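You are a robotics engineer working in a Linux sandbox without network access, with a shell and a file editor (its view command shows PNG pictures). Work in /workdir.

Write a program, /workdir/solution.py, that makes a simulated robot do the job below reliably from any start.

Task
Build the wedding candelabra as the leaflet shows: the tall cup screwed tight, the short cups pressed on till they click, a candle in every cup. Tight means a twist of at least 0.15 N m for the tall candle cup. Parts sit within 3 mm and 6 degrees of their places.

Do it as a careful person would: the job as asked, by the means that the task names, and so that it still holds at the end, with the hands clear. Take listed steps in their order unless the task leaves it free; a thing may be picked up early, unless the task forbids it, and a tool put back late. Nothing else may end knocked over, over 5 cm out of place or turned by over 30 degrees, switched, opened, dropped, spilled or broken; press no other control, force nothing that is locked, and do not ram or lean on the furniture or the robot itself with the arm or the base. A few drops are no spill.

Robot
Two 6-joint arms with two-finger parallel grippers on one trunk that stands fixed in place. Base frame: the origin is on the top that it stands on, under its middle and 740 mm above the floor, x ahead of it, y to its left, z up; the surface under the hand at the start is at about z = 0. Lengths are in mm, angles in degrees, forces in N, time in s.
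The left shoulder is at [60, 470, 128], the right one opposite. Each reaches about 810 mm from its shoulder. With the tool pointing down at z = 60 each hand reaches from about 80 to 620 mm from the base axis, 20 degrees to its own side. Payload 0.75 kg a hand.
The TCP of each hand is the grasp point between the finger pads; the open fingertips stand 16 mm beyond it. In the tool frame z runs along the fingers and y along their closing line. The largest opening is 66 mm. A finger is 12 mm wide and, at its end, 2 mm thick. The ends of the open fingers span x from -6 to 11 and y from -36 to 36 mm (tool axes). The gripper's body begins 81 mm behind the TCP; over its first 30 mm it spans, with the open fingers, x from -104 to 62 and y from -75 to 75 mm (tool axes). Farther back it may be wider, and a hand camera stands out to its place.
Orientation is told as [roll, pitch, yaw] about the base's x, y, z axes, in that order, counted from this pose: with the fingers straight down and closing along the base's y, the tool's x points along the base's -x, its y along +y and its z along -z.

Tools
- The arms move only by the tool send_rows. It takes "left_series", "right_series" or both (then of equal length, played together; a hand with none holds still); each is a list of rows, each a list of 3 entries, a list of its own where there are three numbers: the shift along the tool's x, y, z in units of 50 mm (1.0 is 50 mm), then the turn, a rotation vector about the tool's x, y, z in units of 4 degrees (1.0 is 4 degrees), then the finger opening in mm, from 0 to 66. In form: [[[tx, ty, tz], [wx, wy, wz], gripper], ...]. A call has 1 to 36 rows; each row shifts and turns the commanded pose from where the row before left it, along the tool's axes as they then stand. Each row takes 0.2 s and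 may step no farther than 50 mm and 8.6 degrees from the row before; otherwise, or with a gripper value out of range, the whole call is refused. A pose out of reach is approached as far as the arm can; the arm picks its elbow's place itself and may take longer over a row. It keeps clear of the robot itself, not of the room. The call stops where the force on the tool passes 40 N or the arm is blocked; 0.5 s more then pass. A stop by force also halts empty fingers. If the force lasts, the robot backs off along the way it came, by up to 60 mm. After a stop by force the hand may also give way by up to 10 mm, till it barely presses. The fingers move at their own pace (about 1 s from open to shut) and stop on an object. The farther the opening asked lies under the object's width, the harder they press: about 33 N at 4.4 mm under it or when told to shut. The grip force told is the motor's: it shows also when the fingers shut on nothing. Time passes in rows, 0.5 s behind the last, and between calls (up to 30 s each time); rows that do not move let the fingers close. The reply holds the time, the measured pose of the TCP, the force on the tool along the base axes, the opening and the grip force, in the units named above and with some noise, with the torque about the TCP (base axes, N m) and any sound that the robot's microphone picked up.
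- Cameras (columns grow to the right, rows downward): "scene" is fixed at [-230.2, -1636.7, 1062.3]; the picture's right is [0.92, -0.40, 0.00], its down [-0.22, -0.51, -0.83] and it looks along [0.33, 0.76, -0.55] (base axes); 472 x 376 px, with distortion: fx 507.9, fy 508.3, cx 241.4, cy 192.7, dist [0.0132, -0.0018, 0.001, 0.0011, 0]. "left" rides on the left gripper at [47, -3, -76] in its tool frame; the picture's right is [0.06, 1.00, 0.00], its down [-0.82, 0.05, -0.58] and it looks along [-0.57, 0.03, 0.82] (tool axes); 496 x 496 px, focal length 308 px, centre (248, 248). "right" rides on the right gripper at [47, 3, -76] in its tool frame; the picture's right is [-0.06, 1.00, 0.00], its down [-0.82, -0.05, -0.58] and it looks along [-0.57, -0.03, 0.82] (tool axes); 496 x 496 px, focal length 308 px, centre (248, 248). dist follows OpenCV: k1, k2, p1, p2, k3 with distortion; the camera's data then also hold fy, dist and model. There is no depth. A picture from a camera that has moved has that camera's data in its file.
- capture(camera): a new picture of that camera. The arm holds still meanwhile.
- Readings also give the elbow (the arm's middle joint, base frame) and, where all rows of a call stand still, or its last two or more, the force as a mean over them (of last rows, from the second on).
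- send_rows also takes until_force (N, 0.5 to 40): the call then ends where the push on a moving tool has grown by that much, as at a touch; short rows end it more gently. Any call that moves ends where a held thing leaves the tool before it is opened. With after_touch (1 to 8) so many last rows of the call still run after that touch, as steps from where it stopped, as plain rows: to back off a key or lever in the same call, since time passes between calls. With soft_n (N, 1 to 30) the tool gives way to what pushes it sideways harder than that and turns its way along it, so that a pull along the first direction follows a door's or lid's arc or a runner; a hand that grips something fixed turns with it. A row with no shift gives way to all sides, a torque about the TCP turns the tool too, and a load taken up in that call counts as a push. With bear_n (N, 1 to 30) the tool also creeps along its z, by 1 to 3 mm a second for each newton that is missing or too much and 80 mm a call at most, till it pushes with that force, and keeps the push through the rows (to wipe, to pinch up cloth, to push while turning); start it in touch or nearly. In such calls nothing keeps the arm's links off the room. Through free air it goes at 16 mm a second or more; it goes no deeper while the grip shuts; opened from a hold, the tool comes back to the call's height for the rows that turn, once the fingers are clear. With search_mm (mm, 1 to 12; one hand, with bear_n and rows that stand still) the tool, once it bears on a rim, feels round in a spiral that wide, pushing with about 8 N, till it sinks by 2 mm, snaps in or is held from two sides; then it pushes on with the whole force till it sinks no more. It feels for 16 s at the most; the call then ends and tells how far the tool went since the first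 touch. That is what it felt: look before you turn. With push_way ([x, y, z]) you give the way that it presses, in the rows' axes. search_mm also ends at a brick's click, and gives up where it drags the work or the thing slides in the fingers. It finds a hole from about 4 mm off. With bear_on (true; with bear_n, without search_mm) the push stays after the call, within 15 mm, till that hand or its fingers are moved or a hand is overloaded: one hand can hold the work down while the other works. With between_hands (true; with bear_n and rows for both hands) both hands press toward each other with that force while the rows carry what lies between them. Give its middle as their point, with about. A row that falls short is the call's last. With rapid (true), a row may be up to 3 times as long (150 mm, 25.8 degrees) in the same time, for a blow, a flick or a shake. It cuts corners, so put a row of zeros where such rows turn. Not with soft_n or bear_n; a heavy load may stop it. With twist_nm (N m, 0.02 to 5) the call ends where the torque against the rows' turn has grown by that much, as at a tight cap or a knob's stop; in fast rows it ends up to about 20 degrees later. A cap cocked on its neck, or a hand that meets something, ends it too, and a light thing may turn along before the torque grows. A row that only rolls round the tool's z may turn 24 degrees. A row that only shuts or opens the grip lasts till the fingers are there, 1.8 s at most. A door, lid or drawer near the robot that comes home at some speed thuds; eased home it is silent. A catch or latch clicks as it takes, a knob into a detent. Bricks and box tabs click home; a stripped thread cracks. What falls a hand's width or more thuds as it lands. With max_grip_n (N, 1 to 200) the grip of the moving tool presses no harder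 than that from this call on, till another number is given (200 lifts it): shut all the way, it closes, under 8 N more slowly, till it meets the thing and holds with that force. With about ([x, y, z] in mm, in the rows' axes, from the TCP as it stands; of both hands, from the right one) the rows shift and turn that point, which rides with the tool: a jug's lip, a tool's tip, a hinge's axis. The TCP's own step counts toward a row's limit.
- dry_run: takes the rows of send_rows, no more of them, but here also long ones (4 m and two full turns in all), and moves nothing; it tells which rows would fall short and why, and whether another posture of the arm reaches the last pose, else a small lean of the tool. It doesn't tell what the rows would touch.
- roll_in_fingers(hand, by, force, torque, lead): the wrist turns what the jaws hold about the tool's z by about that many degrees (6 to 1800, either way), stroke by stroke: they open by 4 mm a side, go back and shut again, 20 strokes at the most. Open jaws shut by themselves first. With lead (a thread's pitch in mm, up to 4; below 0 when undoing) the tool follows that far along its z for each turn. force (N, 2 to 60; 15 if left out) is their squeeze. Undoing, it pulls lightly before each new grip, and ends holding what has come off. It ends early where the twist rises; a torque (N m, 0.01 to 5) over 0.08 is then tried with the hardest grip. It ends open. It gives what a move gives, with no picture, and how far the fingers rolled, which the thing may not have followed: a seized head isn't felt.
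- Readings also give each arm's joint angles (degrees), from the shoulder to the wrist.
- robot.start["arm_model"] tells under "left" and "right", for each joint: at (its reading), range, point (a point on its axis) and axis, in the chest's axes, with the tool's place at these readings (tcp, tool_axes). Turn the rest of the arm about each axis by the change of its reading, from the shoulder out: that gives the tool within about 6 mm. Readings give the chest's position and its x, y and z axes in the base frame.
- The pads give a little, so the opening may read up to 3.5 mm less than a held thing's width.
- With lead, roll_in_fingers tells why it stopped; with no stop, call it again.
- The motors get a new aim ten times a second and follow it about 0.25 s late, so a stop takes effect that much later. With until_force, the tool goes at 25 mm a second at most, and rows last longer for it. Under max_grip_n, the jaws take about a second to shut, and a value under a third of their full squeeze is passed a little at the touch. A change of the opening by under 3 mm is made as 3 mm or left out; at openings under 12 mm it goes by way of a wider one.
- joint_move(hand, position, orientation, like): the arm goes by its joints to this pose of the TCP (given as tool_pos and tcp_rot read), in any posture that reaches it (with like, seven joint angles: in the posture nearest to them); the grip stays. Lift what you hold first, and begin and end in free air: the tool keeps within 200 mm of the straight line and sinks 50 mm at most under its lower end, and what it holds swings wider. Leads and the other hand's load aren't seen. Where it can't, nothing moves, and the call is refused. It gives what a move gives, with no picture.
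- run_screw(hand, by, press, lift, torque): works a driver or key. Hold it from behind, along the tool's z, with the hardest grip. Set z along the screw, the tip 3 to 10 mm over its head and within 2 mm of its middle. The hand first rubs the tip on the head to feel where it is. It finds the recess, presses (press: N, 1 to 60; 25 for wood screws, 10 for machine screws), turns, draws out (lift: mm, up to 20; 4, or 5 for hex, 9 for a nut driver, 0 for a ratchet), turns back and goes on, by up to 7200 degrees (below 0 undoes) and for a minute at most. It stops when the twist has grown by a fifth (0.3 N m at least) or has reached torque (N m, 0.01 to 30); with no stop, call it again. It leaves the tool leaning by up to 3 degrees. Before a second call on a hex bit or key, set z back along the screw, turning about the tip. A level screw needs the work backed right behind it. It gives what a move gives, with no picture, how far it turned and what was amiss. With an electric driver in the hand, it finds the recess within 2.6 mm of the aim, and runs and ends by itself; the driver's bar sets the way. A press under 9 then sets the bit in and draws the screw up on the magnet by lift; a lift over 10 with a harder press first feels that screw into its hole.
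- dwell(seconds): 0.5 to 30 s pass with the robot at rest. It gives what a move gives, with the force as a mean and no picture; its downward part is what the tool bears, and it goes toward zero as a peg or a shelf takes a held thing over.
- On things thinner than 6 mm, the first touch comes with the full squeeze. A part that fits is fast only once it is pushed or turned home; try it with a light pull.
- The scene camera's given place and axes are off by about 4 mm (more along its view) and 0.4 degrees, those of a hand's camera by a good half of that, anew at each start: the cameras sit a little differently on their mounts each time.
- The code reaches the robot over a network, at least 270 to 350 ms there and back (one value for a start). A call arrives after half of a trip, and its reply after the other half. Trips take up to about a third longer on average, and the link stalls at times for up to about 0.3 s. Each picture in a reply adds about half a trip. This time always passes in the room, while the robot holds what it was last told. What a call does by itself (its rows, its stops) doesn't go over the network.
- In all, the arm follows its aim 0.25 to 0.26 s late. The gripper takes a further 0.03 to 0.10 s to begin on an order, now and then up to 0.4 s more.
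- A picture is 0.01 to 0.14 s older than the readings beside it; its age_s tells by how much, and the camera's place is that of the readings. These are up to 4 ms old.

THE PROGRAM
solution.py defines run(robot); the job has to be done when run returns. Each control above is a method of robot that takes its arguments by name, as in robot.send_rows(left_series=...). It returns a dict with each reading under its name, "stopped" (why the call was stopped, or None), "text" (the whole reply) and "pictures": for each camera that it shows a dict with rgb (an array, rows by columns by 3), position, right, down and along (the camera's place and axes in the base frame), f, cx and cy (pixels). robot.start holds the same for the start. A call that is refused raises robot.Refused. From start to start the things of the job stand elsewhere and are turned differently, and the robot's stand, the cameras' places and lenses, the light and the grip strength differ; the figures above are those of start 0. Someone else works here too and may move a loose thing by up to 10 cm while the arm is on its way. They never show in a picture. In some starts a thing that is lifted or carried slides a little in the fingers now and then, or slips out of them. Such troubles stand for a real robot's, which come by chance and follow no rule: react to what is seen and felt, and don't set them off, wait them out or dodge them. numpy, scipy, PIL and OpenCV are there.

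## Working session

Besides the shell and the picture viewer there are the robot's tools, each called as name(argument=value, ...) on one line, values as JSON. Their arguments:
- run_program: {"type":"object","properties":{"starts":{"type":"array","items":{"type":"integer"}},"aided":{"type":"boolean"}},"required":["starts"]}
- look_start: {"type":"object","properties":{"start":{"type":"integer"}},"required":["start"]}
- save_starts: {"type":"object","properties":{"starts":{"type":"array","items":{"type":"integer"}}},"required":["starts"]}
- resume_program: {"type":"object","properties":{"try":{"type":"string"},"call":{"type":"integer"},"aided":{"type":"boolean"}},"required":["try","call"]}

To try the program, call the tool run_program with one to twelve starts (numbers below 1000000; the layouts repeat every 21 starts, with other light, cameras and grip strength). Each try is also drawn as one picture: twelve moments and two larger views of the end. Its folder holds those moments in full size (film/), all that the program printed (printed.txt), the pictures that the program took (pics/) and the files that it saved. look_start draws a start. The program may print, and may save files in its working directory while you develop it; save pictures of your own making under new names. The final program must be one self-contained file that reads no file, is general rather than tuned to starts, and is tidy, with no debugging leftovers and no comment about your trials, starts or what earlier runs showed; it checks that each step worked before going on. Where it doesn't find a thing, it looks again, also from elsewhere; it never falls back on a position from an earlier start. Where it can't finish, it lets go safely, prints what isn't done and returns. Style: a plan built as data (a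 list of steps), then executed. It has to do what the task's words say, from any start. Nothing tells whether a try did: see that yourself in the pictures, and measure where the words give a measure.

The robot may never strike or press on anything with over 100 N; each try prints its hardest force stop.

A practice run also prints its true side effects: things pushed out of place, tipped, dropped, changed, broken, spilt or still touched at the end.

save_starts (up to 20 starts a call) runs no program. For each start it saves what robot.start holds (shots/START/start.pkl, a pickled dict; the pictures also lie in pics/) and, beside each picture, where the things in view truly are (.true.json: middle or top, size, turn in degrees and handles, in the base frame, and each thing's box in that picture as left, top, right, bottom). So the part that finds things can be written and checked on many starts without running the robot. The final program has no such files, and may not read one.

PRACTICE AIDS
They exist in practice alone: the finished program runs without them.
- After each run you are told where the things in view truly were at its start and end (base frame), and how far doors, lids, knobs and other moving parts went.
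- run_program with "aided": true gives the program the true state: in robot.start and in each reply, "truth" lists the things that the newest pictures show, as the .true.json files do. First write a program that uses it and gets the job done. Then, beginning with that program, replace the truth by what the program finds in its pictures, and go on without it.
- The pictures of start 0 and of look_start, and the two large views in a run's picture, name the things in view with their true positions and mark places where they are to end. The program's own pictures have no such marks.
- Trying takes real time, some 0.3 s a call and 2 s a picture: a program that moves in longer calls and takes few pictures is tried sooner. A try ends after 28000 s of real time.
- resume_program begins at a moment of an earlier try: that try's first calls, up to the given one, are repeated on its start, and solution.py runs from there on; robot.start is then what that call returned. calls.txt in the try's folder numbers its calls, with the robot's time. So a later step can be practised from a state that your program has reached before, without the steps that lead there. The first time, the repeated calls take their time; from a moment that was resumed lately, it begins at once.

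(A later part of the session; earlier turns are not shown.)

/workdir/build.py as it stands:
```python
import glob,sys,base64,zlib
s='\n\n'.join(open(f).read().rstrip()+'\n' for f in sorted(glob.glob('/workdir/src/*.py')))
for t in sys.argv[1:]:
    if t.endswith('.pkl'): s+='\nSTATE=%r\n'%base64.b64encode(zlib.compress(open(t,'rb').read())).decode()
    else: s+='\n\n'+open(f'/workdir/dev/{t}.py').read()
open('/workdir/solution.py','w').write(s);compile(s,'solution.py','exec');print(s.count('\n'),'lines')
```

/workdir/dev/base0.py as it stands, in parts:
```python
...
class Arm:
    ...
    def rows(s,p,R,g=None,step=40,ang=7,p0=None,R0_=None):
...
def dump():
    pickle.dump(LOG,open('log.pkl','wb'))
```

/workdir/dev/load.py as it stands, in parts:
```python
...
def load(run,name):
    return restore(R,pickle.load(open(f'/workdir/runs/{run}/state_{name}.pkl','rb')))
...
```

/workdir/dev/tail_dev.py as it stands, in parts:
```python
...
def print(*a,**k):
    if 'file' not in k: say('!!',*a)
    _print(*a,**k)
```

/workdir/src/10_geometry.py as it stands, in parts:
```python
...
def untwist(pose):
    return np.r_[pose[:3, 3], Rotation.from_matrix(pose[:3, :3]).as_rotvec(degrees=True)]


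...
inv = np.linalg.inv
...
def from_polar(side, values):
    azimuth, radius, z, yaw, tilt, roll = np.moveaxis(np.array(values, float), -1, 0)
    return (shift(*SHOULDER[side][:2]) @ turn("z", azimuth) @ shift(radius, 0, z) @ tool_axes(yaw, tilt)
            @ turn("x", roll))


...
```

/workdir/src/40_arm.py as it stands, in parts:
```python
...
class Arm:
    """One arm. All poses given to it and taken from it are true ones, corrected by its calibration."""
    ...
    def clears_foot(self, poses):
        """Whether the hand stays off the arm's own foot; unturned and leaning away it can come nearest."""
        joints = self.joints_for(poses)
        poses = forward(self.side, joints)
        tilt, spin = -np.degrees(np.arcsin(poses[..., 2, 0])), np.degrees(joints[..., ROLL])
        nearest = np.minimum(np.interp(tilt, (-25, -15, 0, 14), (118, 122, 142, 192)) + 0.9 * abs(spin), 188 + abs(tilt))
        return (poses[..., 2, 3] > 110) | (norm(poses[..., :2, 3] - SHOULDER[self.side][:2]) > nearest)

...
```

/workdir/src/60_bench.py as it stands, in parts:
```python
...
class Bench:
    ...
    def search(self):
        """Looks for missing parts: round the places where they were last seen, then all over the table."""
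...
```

run_program(starts=[25,26,27,28], aided=true)

```text
start 25: the program ran to its end; ended at 2768 s after 1646 calls; force stops 0; side effects: none; picture: runs/030_start25/film.png
truly, at the start (base frame, mm): marble plinth middle [360.0, -130.0, 58.0], turned -90.0 degrees; rose ring middle [455.0, -315.0, 19.0], turned -90.0 degrees; candelabra column middle [397.0, -509.0, 28.0], turned -35.0 degrees; candelabra crosspiece middle [276.0, -319.0, 18.0], turned -33.0 degrees; drip dish middle [324.0, -1.0, 7.0], turned 52.0 degrees; drip dish middle [209.0, -90.0, 7.0], turned -21.0 degrees; drip dish middle [558.0, 169.0, 7.0], turned 0.0 degrees; drip dish middle [144.0, 127.0, 7.0], turned 85.0 degrees; dinner candle middle [431.0, -3.0, 63.0], turned -88.0 degrees; dinner candle middle [428.0, 97.0, 63.0], turned -88.0 degrees; dinner candle middle [427.0, 147.0, 63.0], turned -88.0 degrees; dinner candle middle [425.0, 197.0, 63.0], turned -88.0 degrees; tall candle cup middle [193.0, -541.0, 30.0], turned 100.0 degrees; short candle cup middle [136.0, -29.0, 20.0], turned 95.0 degrees; short candle cup middle [474.0, -158.0, 20.0], turned -59.0 degrees; short candle cup middle [221.0, 63.0, 20.0], turned 36.0 degrees
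truly, at the end (base frame, mm): marble plinth middle [361.0, -129.0, 58.0], turned -90.0 degrees; rose ring middle [362.0, -129.0, 43.0], turned -91.0 degrees; candelabra column middle [362.0, -129.0, 62.0], turned -71.0 degrees; candelabra crosspiece middle [361.0, -129.0, 108.0], turned -1.0 degrees; drip dish middle [361.0, -214.0, 118.0], turned 144.0 degrees; drip dish middle [362.0, -44.0, 118.0], turned -1.0 degrees; drip dish middle [276.0, -129.0, 118.0], turned -20.0 degrees; drip dish middle [446.0, -130.0, 118.0], turned 45.0 degrees; dinner candle middle [445.0, -130.0, 189.0], turned -158.0 degrees; dinner candle middle [299.0, -29.0, 24.0], turned -119.0 degrees; dinner candle middle [361.0, -130.0, 198.0], turned -128.0 degrees; dinner candle middle [362.0, -45.0, 189.0], turned -109.0 degrees; dinner candle middle [361.0, -215.0, 189.0], turned 110.0 degrees; tall candle cup middle [361.0, -129.0, 135.0], turned 108.0 degrees; short candle cup middle [446.0, -130.0, 136.0], turned 55.0 degrees; short candle cup middle [276.0, -128.0, 136.0], turned 22.0 degrees
rose ring: the rose ring is not where it was
column: forced drop
tall cup: forced drop
far short cup: forced drop
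right short cup: forced drop
left candle: forced drop
right candle: forced drop
right candle: the hand meets something on its way down
near candle: no hand can bring a candle to its place
near candle: no hand can bring a candle to its place
near candle: no hand can bring a candle to its place
near candle: no hand can bring a candle to its place
near candle: no hand can bring a candle to its place
near candle: no hand can bring a candle to its place
near candle: no hand can bring a candle to its place
Giving up: the near candle cannot be put in its place. Not done: near candle.

start 26: the program ran to its end; ended at 990 s after 580 calls; force stops 0; side effects: cb column on the floor; picture: runs/030_start26/film.png
truly, at the start (base frame, mm): marble plinth middle [343.0, -123.0, 58.0], turned -86.0 degrees; rose ring middle [455.0, -315.0, 19.0], turned -90.0 degrees; candelabra column middle [285.0, -523.0, 28.0], turned -119.0 degrees; candelabra crosspiece middle [264.0, -318.0, 18.0], turned -40.0 degrees; drip dish middle [140.0, 128.0, 7.0], turned 138.0 degrees; drip dish middle [209.0, 1.0, 7.0], turned -85.0 degrees; drip dish middle [574.0, 180.0, 7.0], turned -55.0 degrees; drip dish middle [465.0, -91.0, 7.0], turned -30.0 degrees; dinner candle middle [442.0, 18.0, 63.0], turned -81.0 degrees; dinner candle middle [434.0, 67.0, 63.0], turned -81.0 degrees; dinner candle middle [426.0, 117.0, 63.0], turned -81.0 degrees; dinner candle middle [417.0, 166.0, 63.0], turned -81.0 degrees; dinner candle middle [409.0, 215.0, 63.0], turned -81.0 degrees; tall candle cup middle [352.0, -488.0, 30.0], turned -82.0 degrees; short candle cup middle [446.0, -163.0, 20.0], turned -169.0 degrees; short candle cup middle [238.0, -72.0, 20.0], turned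 103.0 degrees
truly, at the end (base frame, mm): marble plinth middle [343.0, -123.0, 58.0], turned -86.0 degrees; rose ring middle [344.0, -121.0, 43.0], turned -87.0 degrees; candelabra crosspiece middle [264.0, -318.0, 18.0], turned -40.0 degrees; drip dish middle [140.0, 128.0, 7.0], turned 138.0 degrees; drip dish middle [209.0, 1.0, 7.0], turned -85.0 degrees; drip dish middle [574.0, 180.0, 7.0], turned -55.0 degrees; drip dish middle [465.0, -91.0, 7.0], turned -30.0 degrees; dinner candle middle [442.0, 18.0, 63.0], turned -81.0 degrees; dinner candle middle [434.0, 67.0, 63.0], turned -81.0 degrees; dinner candle middle [426.0, 117.0, 63.0], turned -81.0 degrees; dinner candle middle [417.0, 166.0, 63.0], turned -81.0 degrees; dinner candle middle [409.0, 215.0, 63.0], turned -81.0 degrees; tall candle cup middle [352.0, -488.0, 30.0], turned -82.0 degrees; short candle cup middle [446.0, -163.0, 20.0], turned -169.0 degrees; short candle cup middle [238.0, -72.0, 20.0], turned 103.0 degrees; short candle cup middle [316.0, 121.0, 20.0], turned 136.0 degrees
column: forced drop
column: no column is to be seen
column: no column is to be seen
column: no column is to be seen
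column: no column is to be seen
column: no column is to be seen
column: no column is to be seen
Giving up: the column cannot be put in its place. Not done: column, crosspiece, tall cup, far drip dish, left drip dish, right drip dish, near drip dish, far short cup, left short cup, right short cup, near short cup, far candle, left candle, middle candle, right candle, near candle.

start 27: the program ran to its end; ended at 523 s after 267 calls; force stops 0; side effects: none; picture: runs/030_start27/film.png
truly, at the start (base frame, mm): marble plinth middle [360.0, -230.0, 58.0], turned -90.0 degrees; rose ring middle [455.0, -415.0, 19.0], turned -90.0 degrees; candelabra column middle [123.0, -624.0, 28.0], turned 73.0 degrees; candelabra crosspiece middle [282.0, -418.0, 18.0], turned -47.0 degrees; drip dish middle [220.0, -216.0, 7.0], turned -96.0 degrees; drip dish middle [200.0, 119.0, 7.0], turned 92.0 degrees; drip dish middle [231.0, -94.0, 7.0], turned 17.0 degrees; drip dish middle [332.0, 50.0, 7.0], turned -136.0 degrees; dinner candle middle [476.0, -110.0, 63.0], turned -75.0 degrees; dinner candle middle [463.0, -62.0, 63.0], turned -75.0 degrees; dinner candle middle [451.0, -13.0, 63.0], turned -75.0 degrees; dinner candle middle [438.0, 35.0, 63.0], turned -75.0 degrees; dinner candle middle [425.0, 83.0, 63.0], turned -75.0 degrees; tall candle cup middle [384.0, -628.0, 30.0], turned -67.0 degrees; short candle cup middle [511.0, -535.0, 20.0], turned -153.0 degrees; short candle cup middle [203.0, 4.0, 20.0], turned -79.0 degrees
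truly, at the end (base frame, mm): marble plinth middle [360.0, -230.0, 58.0], turned -90.0 degrees; rose ring middle [362.0, -230.0, 43.0], turned -90.0 degrees; candelabra column middle [138.0, -568.0, 28.0], turned 63.0 degrees; candelabra crosspiece middle [282.0, -418.0, 18.0], turned -47.0 degrees; drip dish middle [220.0, -216.0, 7.0], turned -96.0 degrees; drip dish middle [200.0, 119.0, 7.0], turned 92.0 degrees; drip dish middle [231.0, -94.0, 7.0], turned 17.0 degrees; drip dish middle [332.0, 50.0, 7.0], turned -136.0 degrees; dinner candle middle [476.0, -110.0, 63.0], turned -75.0 degrees; dinner candle middle [463.0, -62.0, 63.0], turned -75.0 degrees; dinner candle middle [451.0, -13.0, 63.0], turned -75.0 degrees; dinner candle middle [438.0, 35.0, 63.0], turned -75.0 degrees; dinner candle middle [425.0, 83.0, 63.0], turned -75.0 degrees; tall candle cup middle [384.0, -628.0, 30.0], turned -67.0 degrees; short candle cup middle [511.0, -535.0, 20.0], turned -153.0 degrees; short candle cup middle [203.0, 4.0, 20.0], turned -79.0 degrees
column: the right arm stopped short: out of reach
column: the right arm stopped short: stopped in row 1 (right hand): the arm was blocked (arm near the robot's body); the commanded pose is now the measured one
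column: the right arm stopped short: out of reach
column: the right arm stopped short: out of reach
column: the right arm stopped short: out of reach
column: the right arm stopped short: out of reach
column: the right arm stopped short: out of reach
Giving up: the column cannot be put in its place. Not done: column, crosspiece, tall cup, far drip dish, left drip dish, right drip dish, near drip dish, far short cup, left short cup, right short cup, near short cup, far candle, left candle, middle candle, right candle, near candle.

start 28: the program ran to its end; ended at 2761 s after 1600 calls; force stops 0; side effects: none; picture: runs/030_start28/film.png
truly, at the start (base frame, mm): marble plinth middle [354.0, -316.0, 58.0], turned -93.0 degrees; rose ring middle [455.0, -515.0, 19.0], turned -90.0 degrees; candelabra column middle [175.0, -707.0, 28.0], turned -132.0 degrees; candelabra crosspiece middle [279.0, -538.0, 18.0], turned -64.0 degrees; drip dish middle [255.0, -171.0, 7.0], turned -10.0 degrees; drip dish middle [258.0, -24.0, 7.0], turned 98.0 degrees; drip dish middle [103.0, -201.0, 7.0], turned -68.0 degrees; drip dish middle [41.0, -109.0, 7.0], turned 171.0 degrees; dinner candle middle [468.0, -182.0, 63.0], turned -80.0 degrees; dinner candle middle [459.0, -132.0, 63.0], turned -80.0 degrees; dinner candle middle [450.0, -83.0, 63.0], turned -80.0 degrees; dinner candle middle [441.0, -34.0, 63.0], turned -80.0 degrees; dinner candle middle [433.0, 15.0, 63.0], turned -80.0 degrees; tall candle cup middle [521.0, -651.0, 30.0], turned -31.0 degrees; short candle cup middle [154.0, -349.0, 20.0], turned -20.0 degrees; short candle cup middle [227.0, -272.0, 20.0], turned 74.0 degrees
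truly, at the end (base frame, mm): marble plinth middle [354.0, -317.0, 58.0], turned -94.0 degrees; rose ring middle [355.0, -317.0, 43.0], turned -94.0 degrees; candelabra column middle [355.0, -317.0, 62.0], turned 59.0 degrees; candelabra crosspiece middle [355.0, -317.0, 108.0], turned -4.0 degrees; drip dish middle [349.0, -402.0, 118.0], turned -12.0 degrees; drip dish middle [360.0, -232.0, 118.0], turned 76.0 degrees; drip dish middle [440.0, -323.0, 118.0], turned -112.0 degrees; drip dish middle [270.0, -311.0, 118.0], turned 138.0 degrees; dinner candle middle [439.0, -323.0, 189.0], turned -124.0 degrees; dinner candle middle [524.0, -137.0, 10.0], turned 1.0 degrees; dinner candle middle [360.0, -232.0, 189.0], turned -96.0 degrees; dinner candle middle [354.0, -317.0, 198.0], turned -115.0 degrees; dinner candle middle [349.0, -403.0, 189.0], turned -126.0 degrees; tall candle cup middle [354.0, -317.0, 135.0], turned -6.0 degrees; short candle cup middle [270.0, -312.0, 136.0], turned -14.0 degrees; short candle cup middle [349.0, -402.0, 136.0], turned -115.0 degrees
column: forced drop
crosspiece: forced drop
tall cup: forced drop
far short cup: forced drop
far short cup: the right arm finds no clear way
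right short cup: the short cup is not where it was
left candle: forced drop
right candle: the candle is not where it was
near candle: no hand can bring a candle to its place
near candle: no hand can bring a candle to its place
near candle: no hand can bring a candle to its place
near candle: no hand can bring a candle to its place
near candle: no hand can bring a candle to its place
near candle: no hand can bring a candle to its place
near candle: no hand can bring a candle to its place
Giving up: the near candle cannot be put in its place. Not done: near candle.
```

```bash
cd /workdir && sed -n '/STEP 1/,$p' runs/030_start27/log.txt | cut -c1-420 | head -50
```

```text
STEP 1 column clock 279.1
>> take column right [ 124.6 -620.2   -0.0] [-66.8 167.0  36.0  -3.2   0.0   0.0] -> [ 39.0 390.0  70.0  -8.9   0.0  -0.0] cost 4.8
#173 r n36 at [ 125.5 -622.9  127.5] miss [-0.6 -0.0 36.6] F [-1.2  1.4  2.1] S1.4 gap 33.0   
#174 r n3 at [ 124.7 -622.1   90.7] miss [-1.7 -0.5 -0.2] F [-0.6  0.7  2.2] S1.2 gap 33.0   
#175 r n1 at [ 125.1 -622.1   89.6] miss [-1.6 -0.1 -1.3] F [-0.7  0.5  2.1] S0.8 gap 45.1   
#176 look ('bra column', [123.0, -624.0, 28.0], 73.0, 0) ('crosspiece', [282.0, -418.0, 18.0], -47.0, 0) ('candle cup', [384.0, -628.0, 30.0], -67.0, 0)
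   fit4 column q0.75 d [ 0.3  0.2 -0.0  0.0  0.0  0.0] at [ 124.9 -619.9   -0.0] lean 0.0 yaw 0.0
#177 r n1 at [ 126.5 -621.9   82.6] miss [-1.0  0.9 -0.3] F [ 0.1 -1.3  2.9] S1.9 gap 45.1   
#178 r n1 at [ 127.3 -621.9   74.8] miss [-0.8  1.6 -0.3] F [ 0.8 -0.2  2.9] S2.2 gap 45.1   
#179 r n1 at [ 127.1 -621.8   66.9] miss [-0.9  1.5 -0.3] F [-0.7 -1.2  1.9] S0.9 gap 45.1   
#180 r n1 at [ 126.9 -622.7   58.9] miss [-0.1  0.9 -0.6] F [0.4 0.6 2.5] S1.9 gap 45.1   
#181 r n1 at [ 126.7 -622.1   50.8] miss [-0.8  1.0 -0.8] F [ 0.4 -0.1  3.9] S3.2 gap 45.1   
#182 r n1 at [ 126.7 -623.2   44.2] miss [0.2 0.5 0.4] F [-0.6 -0.4  1.8] S0.8 gap 45.1   
#183 r n1 at [ 126.5 -623.1   36.1] miss [0.0 0.4 0.1] F [ 0.0 -1.2  2.2] S1.3 gap 45.1   
#184 r n1 at [ 126.2 -622.9   35.3] miss [-0.3  0.1 -0.7] F [ 0.8  1.4 12.8] S11.5 gap 30.9  {'max_grip_n': 40} 
#185 r n11 at [ 126.9 -621.3   41.7] miss [1.8 1.3 1.0] F [ 0.2 -0.4 -4.8] S-3.7 gap 30.9   
#186 r n3 at [ 126.6 -620.9   54.0] miss [1.3 1.2 1.2] F [ 0.9  0.0 -4.4] S-3.1 gap 30.9   
FORCED DROP column
#187 r n4 at [ 135.9 -568.7   56.5] miss [ 1.8  0.2 -0.3] F [-3.0  1.6 -2.1] S-1.9 gap 30.9   
#188 r n4 at [ 139.4 -551.2   59.7] miss [ 9.2 -3.4 -1.3] F [-2.7  0.4 -0.6] S-0.0 gap 47.9   
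     right hand out of reach, approached as far as the arm can: row 2 (row 2: the arm would meet the robot's body; short by 6.0 mm and 4.0 degrees)
#189 r n0 at [ 139.4 -551.3   59.8] miss [ 0.1 -0.0  0.0] F [ 0.1 -0.4 -1.6] S-0.8 gap 47.9   
!! column: the right arm stopped short: out of reach
>> back_off 
#190 r n1 at [ 139.4 -551.2   59.8] miss [-0.0  0.0  0.0] F [ 2.1  0.4 -0.3] S0.2 gap 0.0   
#191 r n29 at [ 136.9 -571.5  230.4] miss [-0.6  0.0  0.4] F [ 0.4  0.4 -3.8] S-3.4 gap 0.0   
#192 l n1 at [353.3 523.8 287.3] miss [-2.0  1.1  7.0] F [-0.7  0.5 -1.4] S-1.4 gap 66.0   
#193 r n29 at [ 310.3 -308.3  274.9] miss [-1.4 -0.2 -0.4] F [1.7 0.4 2.7] S1.4 gap 0.0   
#194 look ('ble plinth', [360.0, -230.0, 58.0], -90.0, 0) ('rose ring', [362.0, -230.0, 43.0], -90.0, 0) ('crosspiece', [282.0, -418.0, 18.0], -47.0, 0)
#195 r n9 at [ 270.7 -256.4  274.5] miss [ 0.6  0.6 -0.8] F [-3.5  0.3 -3.0] S-0.8 gap 0.0   
#196 look ('drip dish', [220.0, -216.0, 7.0], -96.0, 0) ('ble plinth', [360.0, -230.0, 58.0], -90.0, 0) ('rose ring', [362.0, -230.0, 43.0], -90.0, 0)
#197 r n6 at [ 238.1 -325.0  257.9] miss [-0.1  0.3  0.4] F [ 2.4 -0.4  2.8] S0.9 gap 0.0   
#198 look ('crosspiece', [282.0, -418.0, 18.0], -47.0, 0) ('drip dish', [220.0, -216.0, 7.0], -96.0, 0) ('ble plinth', [360.0, -230.0, 58.0], -90.0, 0)
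   fit5 plinth q0.63 d [-0.6  0.5 -0.0 -0.0  0.0 -0.0] at [ 359.5 -225.9   -0.0] lean 0.0 yaw 0.0
   fit6 plinth q0.61 d [-0.1  2.4 -0.0 -0.0  0.0  0.0] at [ 359.5 -225.9   -0.0] lean 0.0 yaw 0.0
#199 r n23 at [ 126.9 -543.2  215.7] miss [ 0.3  0.1 -0.5] F [2.4 0.7 2.5] S2.3 gap 0.0   
#200 look ('bra column', [138.0, -568.0, 28.0], 63.0, 0) ('crosspiece', [282.0, -418.0, 18.0], -47.0, 0) ('candle cup', [384.0, -628.0, 30.0], -67.0, 0)
#201 r n24 at [  92.5 -586.4  208.6] miss [-0.8 -0.8 -1.0] F [3.4 0.9 1.6] S0.6 gap 0.0   
#202 look ('bra column', [138.0, -568.0, 28.0], 63.0, 0) ('crosspiece', [282.0, -418.0, 18.0], -47.0, 0) ('candle cup', [384.0, -628.0, 30.0], -67.0, 0)
#203 r n36 at [ 184.9 -517.5  209.3] miss [11.6 -2.1 -0.4] F [ 2.6 -0.6  1.5] S1.1 gap 0.0   
#204 r n2 at [ 172.5 -512.6  209.6] miss [-1.3  1.2 -0.0] F [ 2.8 -1.7  1.1] S0.2 gap 0.0   
#205 look ('bra column', [138.0, -568.0, 28.0], 63.0, 0) ('crosspiece', [282.0, -418.0, 18.0], -47.0, 0) ('candle cup', [384.0, -628.0, 30.0], -67.0, 0)
#206 r n22 at [ 173.2 -594.4  200.4] miss [-1.2 -0.1 -0.1] F [4.4 0.6 1.1] S-0.1 gap 0.0   
#207 look ('bra column', [138.0, -568.0, 28.0], 63.0, 0) ('crosspiece', [282.0, -418.0, 18.0], -47.0, 0) ('candle cup', [384.0, -628.0, 30.0], -67.0, 0)
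   identify column  -> column q0.76 [ 139.2 -564.3] lean 0
   fit7 column q0.75 d [ 0.0  0.0 -0.0 -0.0  0.0  0.0] at [ 139.2 -564.3   -0.0] lean 0.0 yaw 0.0
>> take column right [ 139.2 -564.3   -0.0] [-50.0 126.5  35.1  -0.0 -15.0   0.0] -> [  1.0 355.4  35.1  -1.0 -15.0  -0.0] cost 6.5
#208 r n11 at [ 139.9 -566.9   88.8] miss [-0.9 -1.1 -1.2] F [0.3 0.8 2.8] S1.7 gap 0.0   
#209 r n1 at [ 139.7 -566.9   88.3] miss [-1.1 -1.2 -1.7] F [ 0.5 -0.6  3.1] S2.4 gap 45.2   
#210 look ('bra column', [138.0, -568.0, 28.0], 63.0, 0) ('crosspiece', [282.0, -418.0, 18.0], -47.0, 0) ('candle cup', [384.0, -628.0, 30.0], -67.0, 0)
```

View /workdir/runs/030_start27/film.png

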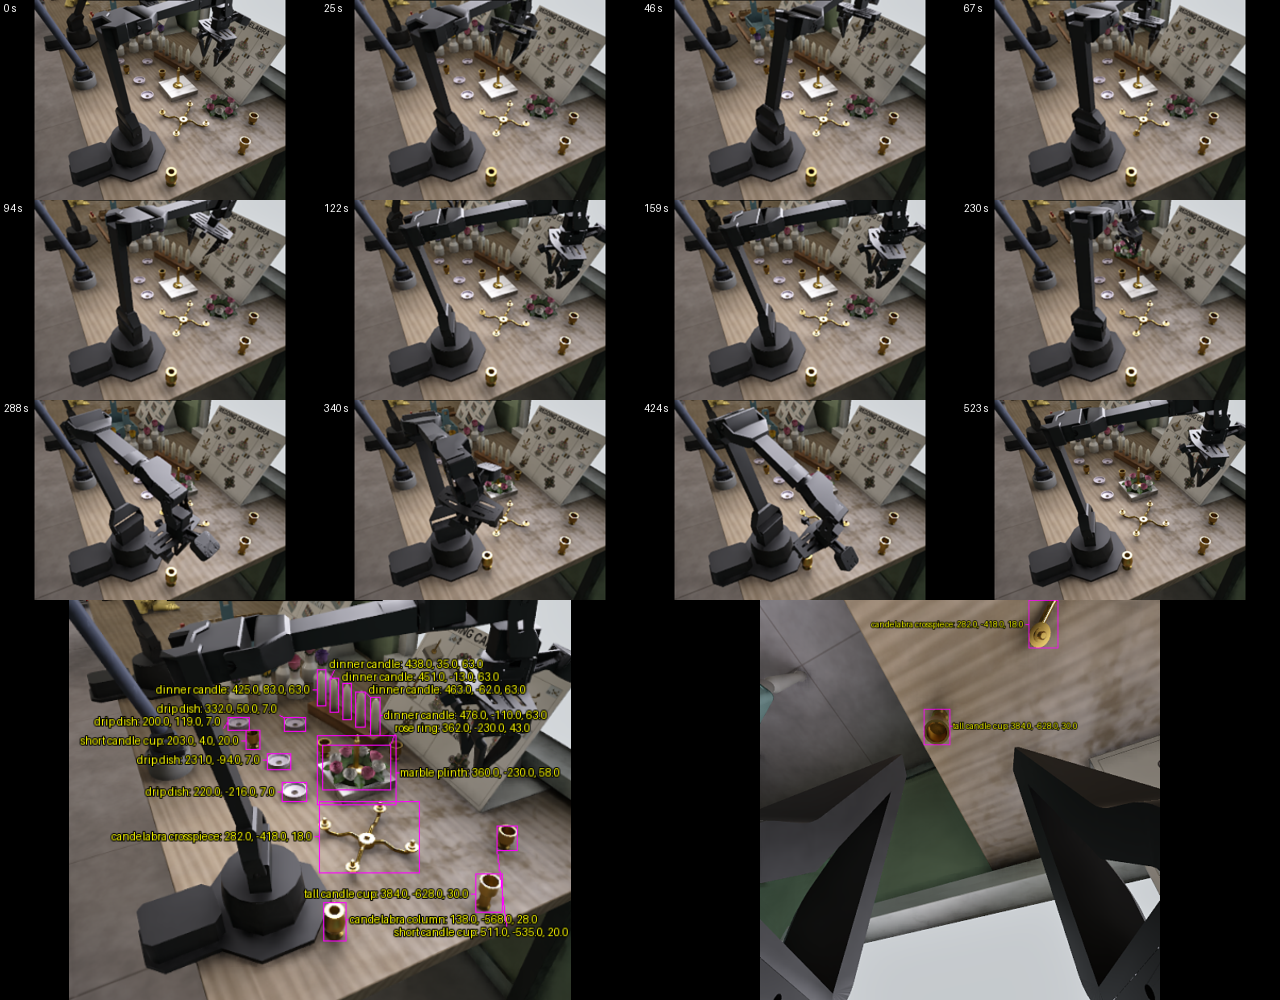

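```bash
cd /workdir && sed -n '/^#210/,$p' runs/030_start27/log.txt | grep -v " look \|fit" | cut -c1-330 | head -44; cat dev/tail_dry2.py
```

```text
#211 r n1 at [ 139.8 -567.2   82.0] miss [-1.1 -1.4 -0.0] F [-0.2 -0.4  2.8] S1.7 gap 45.2   
#212 r n1 at [ 140.5 -566.4   81.4] miss [-1.2 -0.3 -0.6] F [ 0.5 -0.2 -0.5] S0.4 gap 45.2   
#213 r n1 at [ 140.6 -566.3   81.4] miss [-1.3 -0.3  7.2] F [0.5 0.4 0.8] S0.3 gap 45.2   
     right hand out of reach, approached as far as the arm can: row 1 (row 1: the arm would meet the robot's body; short by 7.0 mm and 1.0 degrees) stops so far: 1 stopped in row 1 (right hand): the arm was blocked (arm near the robot's body); the commanded pose is now the measured one
#214 r n0 at [ 140.4 -566.4   81.4] miss [-0.0 -0.2 -0.0] F [0.4 1.0 0.9] S0.4 gap 45.2   
!! column: the right arm stopped short: stopped in row 1 (right hand): the arm was blocked (arm near the robot's body); the commanded pose is now the measured one
>> back_off 
#215 r n30 at [ 140.1 -565.6  230.4] miss [-0.8  0.4  0.4] F [ 0.9 -0.1 -4.0] S-3.4 gap 45.2   
     stops so far: 1
#216 l n1 at [354.0 525.4 287.9] miss [1.0 1.4 0.6] F [ 2.9 -0.1 -1.1] S-2.6 gap 66.0   
     stops so far: 1
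#217 r n26 at [ 311.8 -306.9  274.5] miss [ 0.7 -0.2 -0.8] F [-4.3 -0.6 -2.7] S-1.1 gap 45.2   
     stops so far: 1
#219 r n9 at [ 270.0 -256.1  274.5] miss [ 0.5  0.7 -0.8] F [-3.5 -1.6 -3.5] S-1.5 gap 45.2   
     stops so far: 1
#221 r n6 at [ 236.9 -323.9  257.8] miss [-0.2  1.5  0.2] F [2.0 0.9 3.2] S1.3 gap 45.2   
     stops so far: 1
>> take column right [ 139.4 -564.5   -0.0] [-50.0 126.8  35.1  -0.0 -15.0   0.0] -> [  1.0 355.4  35.1  -1.0 -15.0  -0.0] cost 12.4
#223 r n25 at [ 141.7 -566.0   98.4] miss [-0.8  0.8  8.4] F [ 3.2  0.3 -0.3] S1.7 gap 45.2   
     right hand out of reach, approached as far as the arm can: row 24 (row 24: the arm would meet the robot's body; short by 12.0 mm and 1.0 degrees) stops so far: 1
#224 r n0 at [ 141.5 -565.9   98.4] miss [-0.2 -0.1 -0.0] F [ 0.2 -0.3 -1.5] S0.0 gap 45.2   
!! column: the right arm stopped short: out of reach
>> back_off 
#225 r n27 at [ 142.0 -566.0  229.3] miss [ 0.4  0.3 -0.7] F [-2.4 -0.3 -3.3] S0.0 gap 45.2   
     stops so far: 1
#226 l n1 at [353.1 525.7 291.7] miss [-0.8  0.5  3.8] F [-1.3 -0.8 -3.2] S-2.3 gap 66.0   
     stops so far: 1
#227 r n26 at [ 311.3 -305.6  274.0] miss [ 0.9  1.2 -1.4] F [-3.1  0.5 -1.9] S-0.9 gap 45.2   
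     stops so far: 1
#229 r n9 at [ 270.5 -256.7  274.7] miss [ 0.4  0.0 -0.6] F [-2.5 -0.3 -3.5] S-1.7 gap 45.2   
     stops so far: 1
#231 r n6 at [ 237.0 -325.6  257.7] miss [-1.1  0.2  0.1] F [2.7 0.6 3.7] S1.3 gap 45.2   
     stops so far: 1
>> take column right [ 139.4 -564.5   -0.0] [-50.5 126.4  34.5 -19.5 -25.0   0.0] -> [-10.6 361.3  34.5   0.6 -25.0  -0.0] cost 14.2
#233 r n29 at [ 137.8 -566.4   95.6] miss [-2.3 -1.8  6.2] F [1.6 1.4 0.3] S-0.0 gap 45.2   
     right hand out of reach, approached as far as the arm can: row 28 (row 28: the arm would meet the robot's body; short by 9.0 mm and 1.0 degrees) stops so far: 1
#234 r n0 at [ 137.6 -566.5   95.6] miss [-0.0 -0.2 -0.0] F [0.9 0.6 1.4] S0.8 gap 45.2   
!! column: the right arm stopped short: out of reach
>> back_off 
#235 r n27 at [ 137.2 -566.3  230.4] miss [-0.4 -0.2  0.4] F [ 0.8 -0.2 -2.8] S-2.1 gap 45.2   
     stops so far: 1
#236 l n1 at [353.3 527.3 294.6] miss [0.5 1.5 2.8] F [ 2.1 -0.4 -0.9] S-2.3 gap 66.0   
     stops so far: 1
#237 r n31 at [ 311.5 -306.4  274.7] miss [ 0.7  0.5 -0.7] F [-3.7 -0.2 -2.0] S-0.7 gap 45.2   
import pickle
def run(robot):
    a=Arm(robot,'right');out=[]
    def go(tag,poses):
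        cmd=a.command;rows=[]
        for P in poses:
            s=untwist(inv(cmd)@P);rows.append([(s[:3]/50).tolist(),(s[3:]/4).tolist(),66]);cmd=P
        try: t=robot.dry_run(right_series=rows)['text']
        except robot.Refused as e: t='REF'+str(e)
        out.append((tag,t))
    for z in(16,36):
      for az in(0,70):
        for tilt in(0,-8,-15,-25):
          for yaw in(0,20,45,90,-45):
            go(('foot',z,az,tilt,yaw),[from_polar('right',(az,r,z,yaw,tilt,0)) for r in range(230,85,-5)])
    for z in (18,):
      for az in(-80,-45,0,20):
        for rel in (180,150,120,90,60):
          for tilt in(0,15,30,42):
            go(('post',z,az,rel,tilt),[turn('z',az)@shift(r,0,z)@tool_axes(rel,tilt) for r in range(200,55,-5)])
    pickle.dump(out,open('dry.pkl','wb'))
```

```bash
cd /workdir && cat > dev/tail_dry3.py <<'E'
import pickle
def run(robot):
    a=Arm(robot,'right');out=[]
    def go(tag,poses):
        cmd=a.command;rows=[]
        for P in poses:
            s=untwist(inv(cmd)@P);rows.append([(s[:3]/50).tolist(),(s[3:]/4).tolist(),45]);cmd=P
        try: t=robot.dry_run(right_series=rows)['text']
        except robot.Refused as e: t='REF'+str(e)
        out.append((tag,t))
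    for z in(18,36,55,75,95,115,140,170,210):
        for tilt in(15,0,-15,-25,-35,-45):
          for yaw in(0,20,45,90,-45):
            go((z,tilt,yaw),[from_polar('right',(-40,r,z,yaw,tilt,0)) for r in range(230,55,-5)])
    pickle.dump(out,open('dry.pkl','wb'))
E
python3 build.py tail_dry3
```

```text
1868 lines
```

run_program(starts=[27], aided=true)

```text
start 27: the program ran to its end; ended at 76 s after 270 calls; force stops 0; side effects: none; picture: runs/031_start27/film.png
truly, at the start (base frame, mm): marble plinth middle [360.0, -230.0, 58.0], turned -90.0 degrees; rose ring middle [455.0, -415.0, 19.0], turned -90.0 degrees; candelabra column middle [123.0, -624.0, 28.0], turned 73.0 degrees; candelabra crosspiece middle [282.0, -418.0, 18.0], turned -47.0 degrees; drip dish middle [220.0, -216.0, 7.0], turned -96.0 degrees; drip dish middle [200.0, 119.0, 7.0], turned 92.0 degrees; drip dish middle [231.0, -94.0, 7.0], turned 17.0 degrees; drip dish middle [332.0, 50.0, 7.0], turned -136.0 degrees; dinner candle middle [476.0, -110.0, 63.0], turned -75.0 degrees; dinner candle middle [463.0, -62.0, 63.0], turned -75.0 degrees; dinner candle middle [451.0, -13.0, 63.0], turned -75.0 degrees; dinner candle middle [438.0, 35.0, 63.0], turned -75.0 degrees; dinner candle middle [425.0, 83.0, 63.0], turned -75.0 degrees; tall candle cup middle [384.0, -628.0, 30.0], turned -67.0 degrees; short candle cup middle [511.0, -535.0, 20.0], turned -153.0 degrees; short candle cup middle [203.0, 4.0, 20.0], turned -79.0 degrees
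truly, at the end (base frame, mm): marble plinth middle [360.0, -230.0, 58.0], turned -90.0 degrees; rose ring middle [455.0, -415.0, 19.0], turned -90.0 degrees; candelabra column middle [123.0, -624.0, 28.0], turned 73.0 degrees; candelabra crosspiece middle [282.0, -418.0, 18.0], turned -47.0 degrees; drip dish middle [220.0, -216.0, 7.0], turned -96.0 degrees; drip dish middle [200.0, 119.0, 7.0], turned 92.0 degrees; drip dish middle [231.0, -94.0, 7.0], turned 17.0 degrees; drip dish middle [332.0, 50.0, 7.0], turned -136.0 degrees; dinner candle middle [476.0, -110.0, 63.0], turned -75.0 degrees; dinner candle middle [463.0, -62.0, 63.0], turned -75.0 degrees; dinner candle middle [451.0, -13.0, 63.0], turned -75.0 degrees; dinner candle middle [438.0, 35.0, 63.0], turned -75.0 degrees; dinner candle middle [425.0, 83.0, 63.0], turned -75.0 degrees; tall candle cup middle [384.0, -628.0, 30.0], turned -67.0 degrees; short candle cup middle [511.0, -535.0, 20.0], turned -153.0 degrees; short candle cup middle [203.0, 4.0, 20.0], turned -79.0 degrees
```

```bash
cd /workdir && python3 - <<'E'
import pickle,re
D=pickle.load(open('runs/031_start27/dry.pkl','rb'))
print(D[12][1][:500])
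T={}
for tag,t in D:
    m=re.search(r'row (\d+)[^;]*?(meet the robot|out of reach|limit|joint)',t) or re.search(r'row (\d+)()',t)
    T[tag]='%3d%s'%(230-5*(int(m[1])-2),'b' if 'body' in t[m.start():m.start()+80] else ' ') if m else '  - '
for z in sorted({k[0] for k in T}):
    print('%3d'%z,' | '.join(''.join(T[z,tl,y] for y in (0,20,45,90,-45)) for tl in (15,0,-15,-25,-35,-45)))
E
```

```text
right hand would fall short: row 16, 17, 18, 19, 20, 21, 22, 23, 24, 25, 26, 27, 28, 29, 30, 31, 32, 33, 34, 35 (row 16: the arm would meet the robot's body; short by 7.0 mm and 0.0 degrees; no clear posture reaches the last pose from here)
 18 200 190 190 180 185  | 135 150 175 175 170  | 120 135 160 185 155  | 115 130 155 185 145  | 115 125 145 185 145  | 110 125 145 180 140 
 36 145 165 185 175 185  | 135 150 175 175 170  | 120 135 160 175 155  | 120 135 150 175 145  | 125 135 150 175 150  | 125 140 150 175 150 
 55 135 150 175 170 170  | 125 140 165 170 160  | 120 135 155 170 150  | 125 140 150 170 150  | 125 140 150 170 150  | 125 140 155 170 150 
 75 125 140 160 160 155  | 120 135 155 160 150  | 125 135 150 165 150  | 125 140 150 165 150  | 130 140 150 165 150  | 125 140 155 165 150 
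 95 115 130 145 155 140  | 120 135 145 155 145  | 125 135 150 155 145  | 125 140 150 155 150  | 125 135 150 155 145  | 120 135 150 150 145 
115  65b 80b 95b105 105  |  70b 80b 95b100b 90b |  70b 85b 95b100b 95b |  70b 85b 95b105 100b |  75b 85b 95b110 100b |  70b 80b 95b110 100b
140   -  70b 85b 80b 90b |   -   -   -  70b 65b |   -   -   -  90b  -  |   -   -   - 100b  -  |   -   -   - 105   -  |   -   -   - 105   - 
170   -   -  70b  -  65b |   -   -   -   -   -  |   -   -   -   -   -  |   -   -   -  70b  -  |   -   -   -  85b  -  |   -   -   -  95b  - 
210   -   -   -   -   -  |   -   -   -   -   -  |   -   -   -   -   -  |   -   -   -   -   -  |   -   -   -   -   -  |   -   -   -   -   - 
```

```bash
cd /workdir && sed -i 's/np.interp(tilt, (-25, -15, 0, 14), (118, 122, 142, 192))/np.interp(tilt, (-25, -15, 0, 14), (129, 127, 141, 194))/' src/40_arm.py && for s in 25 28; do echo "=== $s"; grep -a "^STEP\|FORCED\|^!!\|identify\|>> take\|SLID\|>> let_go" runs/030_start$s/log.txt | awk '/FORCED/{p=1} /^STEP/{p=0} p' | cut -c1-190 | uniq | head -60; done
```

```text
=== 25
FORCED DROP column
!! column: forced drop
   identify column lying -> column q0.80 [ 323.9 -515.3] lean 89
>> take column right [ 351.3 -520.4   15.3] [ -9.7 264.6  18.2  -0.6 -24.8  -0.1] -> [ 73.9 306.0  18.9 -73.9 -24.0  -0.0] cost 4.6
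>> let_go column at [ 175.9 -176.0   16.5] off [ 1.4 -0.3 -1.1]
>> take column right [ 175.9 -176.0   16.5] [ 75.8 303.3  17.9 104.2 -38.0   0.0] -> [ 73.8 655.3  41.5 -43.8  52.0  -0.0] cost 3.9
>> let_go column at [244.0 160.0   0.0] off [-2.2  2.3 -1.1]
>> take column right [244.0 160.0   0.0] [ 73.7 659.3  37.8  -3.7  30.0  -0.0] -> [ 49.7 454.0  71.7  20.4  30.0   0.0] cost 4.9
>> let_go column at [ 352.6 -128.0   33.6] off [ 0.6 -0.6  0.1]
FORCED DROP tall cup
!! tall cup: forced drop
   identify tall cup  -> tall cup q0.90 [ 208.5 -487.8] lean 0
>> take tall cup right [ 208.5 -487.8   -0.0] [ -6.8 149.5  53.0  -3.2  -0.0  -0.0] -> [ 49.4 451.9 157.0   0.3   0.0  -0.0] cost 0.1
>> let_go tall cup at [ 353.2 -126.8  110.6] off [0.0 1.4 0.9]
FORCED DROP short cup
!! far short cup: forced drop
   identify short cup  -> column q0.35 [ 445.2 -398.7] lean 0
   identify short cup lying -> short cup q0.88 [ 448.2 -393.4] lean 89
>> take short cup right [ 436.0 -378.4   13.8] [  8.8 405.0  16.2 -59.4 -43.6  -0.2] -> [ 77.9 643.1  38.4 -17.9  45.0   0.0] cost 3.0
>> let_go short cup at [196.0 160.0   0.0] off [ 3.0 -0.4 -0.3]
>> take short cup right [129.0 -27.3  -0.0] [ 81.1 451.5  32.6  -1.1  10.0   0.0] -> [ 42.1 514.2 148.6  -2.7  10.0  -0.0] cost 1.5
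>> let_go short cup at [ 438.7 -127.5  117.0] off [0.0 0.2 1.0]
FORCED DROP short cup
!! right short cup: forced drop
   identify short cup lying -> short cup q0.39 [294.2 178.0] lean 92
   identify short cup  -> tall cup q0.36 [292.1 187.9] lean 0
   identify short cup lying -> short cup q0.41 [291.6 176.5] lean 92
   identify short cup lying -> short cup q0.77 [300.5 181.1] lean 89
   identify short cup lying -> short cup q0.45 [395.5 204.7] lean 92
>> take short cup left [309.1 163.8  14.3] [-50.0 368.9  18.2 -13.6 -25.2  -0.0] -> [-63.7 452.9  18.9  63.7 -24.0  -0.0] cost 4.6
#1069 held short cup moved [-4.1 -0.8  0.7 -0.5 -1.2  1.3] SLID q 0.62 0.80
>> let_go short cup at [287.4  64.0  15.5] off [ 0.0  1.2 -3.4]
>> take short cup right [287.4  64.0  15.5] [ 70.0 568.1  21.9 -70.0  45.0  -0.0] -> [ -3.9 263.1  33.5   3.9 -45.0  -0.0] cost 3.0
>> let_go short cup at [ 316.0 -488.0    0.0] off [-0.2 -0.0  0.2]
>> take short cup right [ 316.0 -488.0    0.0] [ -4.0 260.1  32.6   4.0  10.0  -0.0] -> [ 41.4 394.3 148.6  -1.9  10.0  -0.0] cost 1.5
>> let_go short cup at [ 352.9 -211.9  116.9] off [-0.5 -0.1  1.0]
FORCED DROP candle
!! left candle: forced drop
   identify candle  -> candle q0.76 [431.1 258.0] lean 0
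   identify candle  -> candle q0.57 [537.8 421.0] lean 0
   identify candle  -> candle q0.95 [431.1 257.9] lean 0
   identify candle  -> candle q0.37 [557.6 421.9] lean 0
>> take candle left [419.2 149.0   8.0] [-41.8 484.8  84.8   1.8  30.0  -0.0] -> [-60.0 593.2 209.4  -0.5  30.0   0.0] cost 1.2
>> let_go candle at [354.8 -42.6 133.0] off [-0.1 -1.9  0.3]
FORCED DROP candle
!! right candle: forced drop
   identify candle  -> candle q0.48 [421.4 -70.9] lean 0
   identify candle  -> candle q0.43 [441.0 -60.8] lean 0
   identify candle  -> candle q0.38 [479.1 -41.1] lean 0
   identify candle  -> candle q0.43 [448.7 -56.9] lean 0
   identify candle  -> candle q0.51 [432.5 -65.0] lean 0
   identify candle lying -> candle q0.57 [276.6   7.9] lean 91
   identify candle lying -> candle q0.47 [483.5  -5.3] lean 93
   identify candle lying -> candle q0.51 [468.7 -33.2] lean 91
   identify candle lying -> candle q0.63 [440.1 -48.5] lean 88
   identify candle lying -> candle q0.42 [339.7  -6.8] lean 92
   identify candle lying -> candle q0.58 [409.8 -52.4] lean 92
   identify candle lying -> candle q0.66 [425.9 -17.6] lean 88
   identify candle lying -> candle q0.38 [373.0   6.9] lean 89
   identify candle lying -> candle q0.53 [391.7 -79.8] lean 90
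=== 28
FORCED DROP column
!! column: forced drop
   identify column  -> column q0.38 [ 272.7 -714.2] lean 0
   identify column  -> short cup q0.36 [ 323.0 -616.4] lean 0
   identify column lying -> column q0.81 [ 282.2 -723.1] lean 92
   identify column lying -> short cup q0.47 [ 217.2 -565.9] lean 88
   identify column lying -> tall cup q0.47 [ 296.7 -601.5] lean 91
>> take column right [ 299.0 -745.4   16.2] [-48.7 331.7  18.5  -4.5  10.0  -0.2] -> [ 53.1 457.8  19.9 -53.1   8.0  -0.0] cost 4.2
>> let_go column at [ 367.9 -104.0   16.5] off [-1.1  2.5 -0.2]
>> take column right [ 367.9 -104.0   16.5] [ 53.4 455.7  21.9 -53.4  45.0  -0.0] -> [ 73.1 388.2  36.5   6.9 -45.0  -0.0] cost 3.5
>> let_go column at [ 172.0 -104.0    0.0] off [-2.2 -1.2  0.5]
>> take column right [ 172.0 -104.0    0.0] [ 73.0 386.1  36.9  -3.0  15.0  -0.0] -> [ 26.7 335.7  70.9  -9.5  15.0  -0.0] cost 4.7
>> let_go column at [ 358.1 -319.9   34.2] off [ 1.0 -1.0  0.0]
FORCED DROP short cup
!! crosspiece: forced drop
   identify short cup  -> short cup q0.38 [ 231.4 -200.7] lean 0
   identify short cup lying -> short cup q0.55 [ 231.0 -200.8] lean 91
   identify short cup  -> short cup q0.41 [ 234.0 -193.1] lean 0
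   identify short cup  -> short cup q0.38 [ 241.8 -467.2] lean 0
   identify short cup  -> short cup q0.65 [ 538.0 -652.2] lean 0
   identify short cup  -> short cup q0.41 [ 308.3 -618.3] lean 0
   identify short cup  -> column q0.40 [234.7 170.8] lean 0
   identify short cup  -> short cup q0.41 [ 362.0 -502.6] lean 0
   identify short cup  -> tall cup q0.40 [249.9 184.0] lean 0
   identify short cup lying -> short cup q0.55 [ 229.2 -203.1] lean 98
   identify short cup lying -> column q0.40 [ 229.1 -478.1] lean 88
   identify short cup lying -> short cup q0.37 [ 201.9 -566.9] lean 88
   identify short cup lying -> short cup q0.54 [ 314.8 -615.8] lean 93
   identify short cup lying -> short cup q0.52 [ 359.5 -521.3] lean 90
   identify short cup lying -> tall cup q0.46 [ 261.4 -561.8] lean 91
   identify short cup lying -> short cup q0.54 [ 231.1 -203.3] lean 85
   identify short cup lying -> tall cup q0.54 [413.0 -39.9] lean 94
   identify short cup  -> short cup q0.38 [ 241.1 -480.5] lean 0
   identify short cup lying -> short cup q0.54 [ 247.1 -465.8] lean 91
   identify short cup lying -> short cup q0.37 [ 198.6 -564.5] lean 89
   identify short cup lying -> column q0.41 [ 367.7 -528.0] lean 90
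   identify short cup lying -> short cup q0.44 [ 228.0 -550.9] lean 95
   identify short cup lying -> tall cup q0.49 [ 202.3 -590.6] lean 93
   identify short cup lying -> column q0.36 [ 367.0 -523.1] lean 90
   identify short cup lying -> short cup q0.39 [ 231.2 -473.6] lean 91
   identify short cup lying -> short cup q0.41 [ 300.6 -620.0] lean 93
   identify short cup lying -> tall cup q0.42 [ 229.6 -568.5] lean 89
   identify short cup lying -> short cup q0.54 [ 222.3 -592.2] lean 87
   identify short cup lying -> short cup q0.40 [ 260.4 -457.0] lean 94
   identify short cup lying -> tall cup q0.43 [ 238.8 -566.5] lean 88
>> take short cup right [ 157.6 -352.1   -0.0] [ 50.4 156.5  32.0  -0.4   0.0  -0.0] -> [  4.2 404.5  32.0 -14.2   0.0   0.0] cost 1.9
>> let_go short cup at [ 460.0 -440.0    0.0] off [-0.5  2.6  0.8]
>> take short cup right [ 349.3 -216.1   -0.0] [ 41.5 388.0  32.0  28.5   0.0  -0.0] -> [ 82.1 469.9  32.0  -2.1   0.0  -0.0] cost 2.1
>> let_go short cup at [124.0  -8.0   0.0] off [ 0.3 -0.5  1.1]
>> take crosspiece right [ 281.5 -541.6    0.0] [-17.9 236.3  16.6  -1.2  10.0   0.0] -> [ 27.0 335.7 106.6  15.3  10.0  -0.0] cost 0.1
>> let_go crosspiece at [ 358.0 -320.0   90.6] off [ 1.4 -0.7  0.3]
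FORCED DROP tall cup
!! tall cup: forced drop
   identify tall cup  -> tall cup q0.97 [ 581.6 -679.0] lean 0
   identify tall cup  -> tall cup q0.97 [ 581.7 -679.1] lean 0
   identify short cup  -> short cup q0.68 [ 606.2 -687.5] lean 0
>> take tall cup right [ 581.7 -679.1   -0.0] [-21.8 562.0  53.0   1.8   0.0   0.0] -> [ 26.7 333.2 157.0   0.9   0.0  -0.0] cost 1.4
>> let_go tall cup at [ 358.5 -320.1  111.0] off [ 1.0 -0.3  0.9]
FORCED DROP short cup
!! far short cup: forced drop
```

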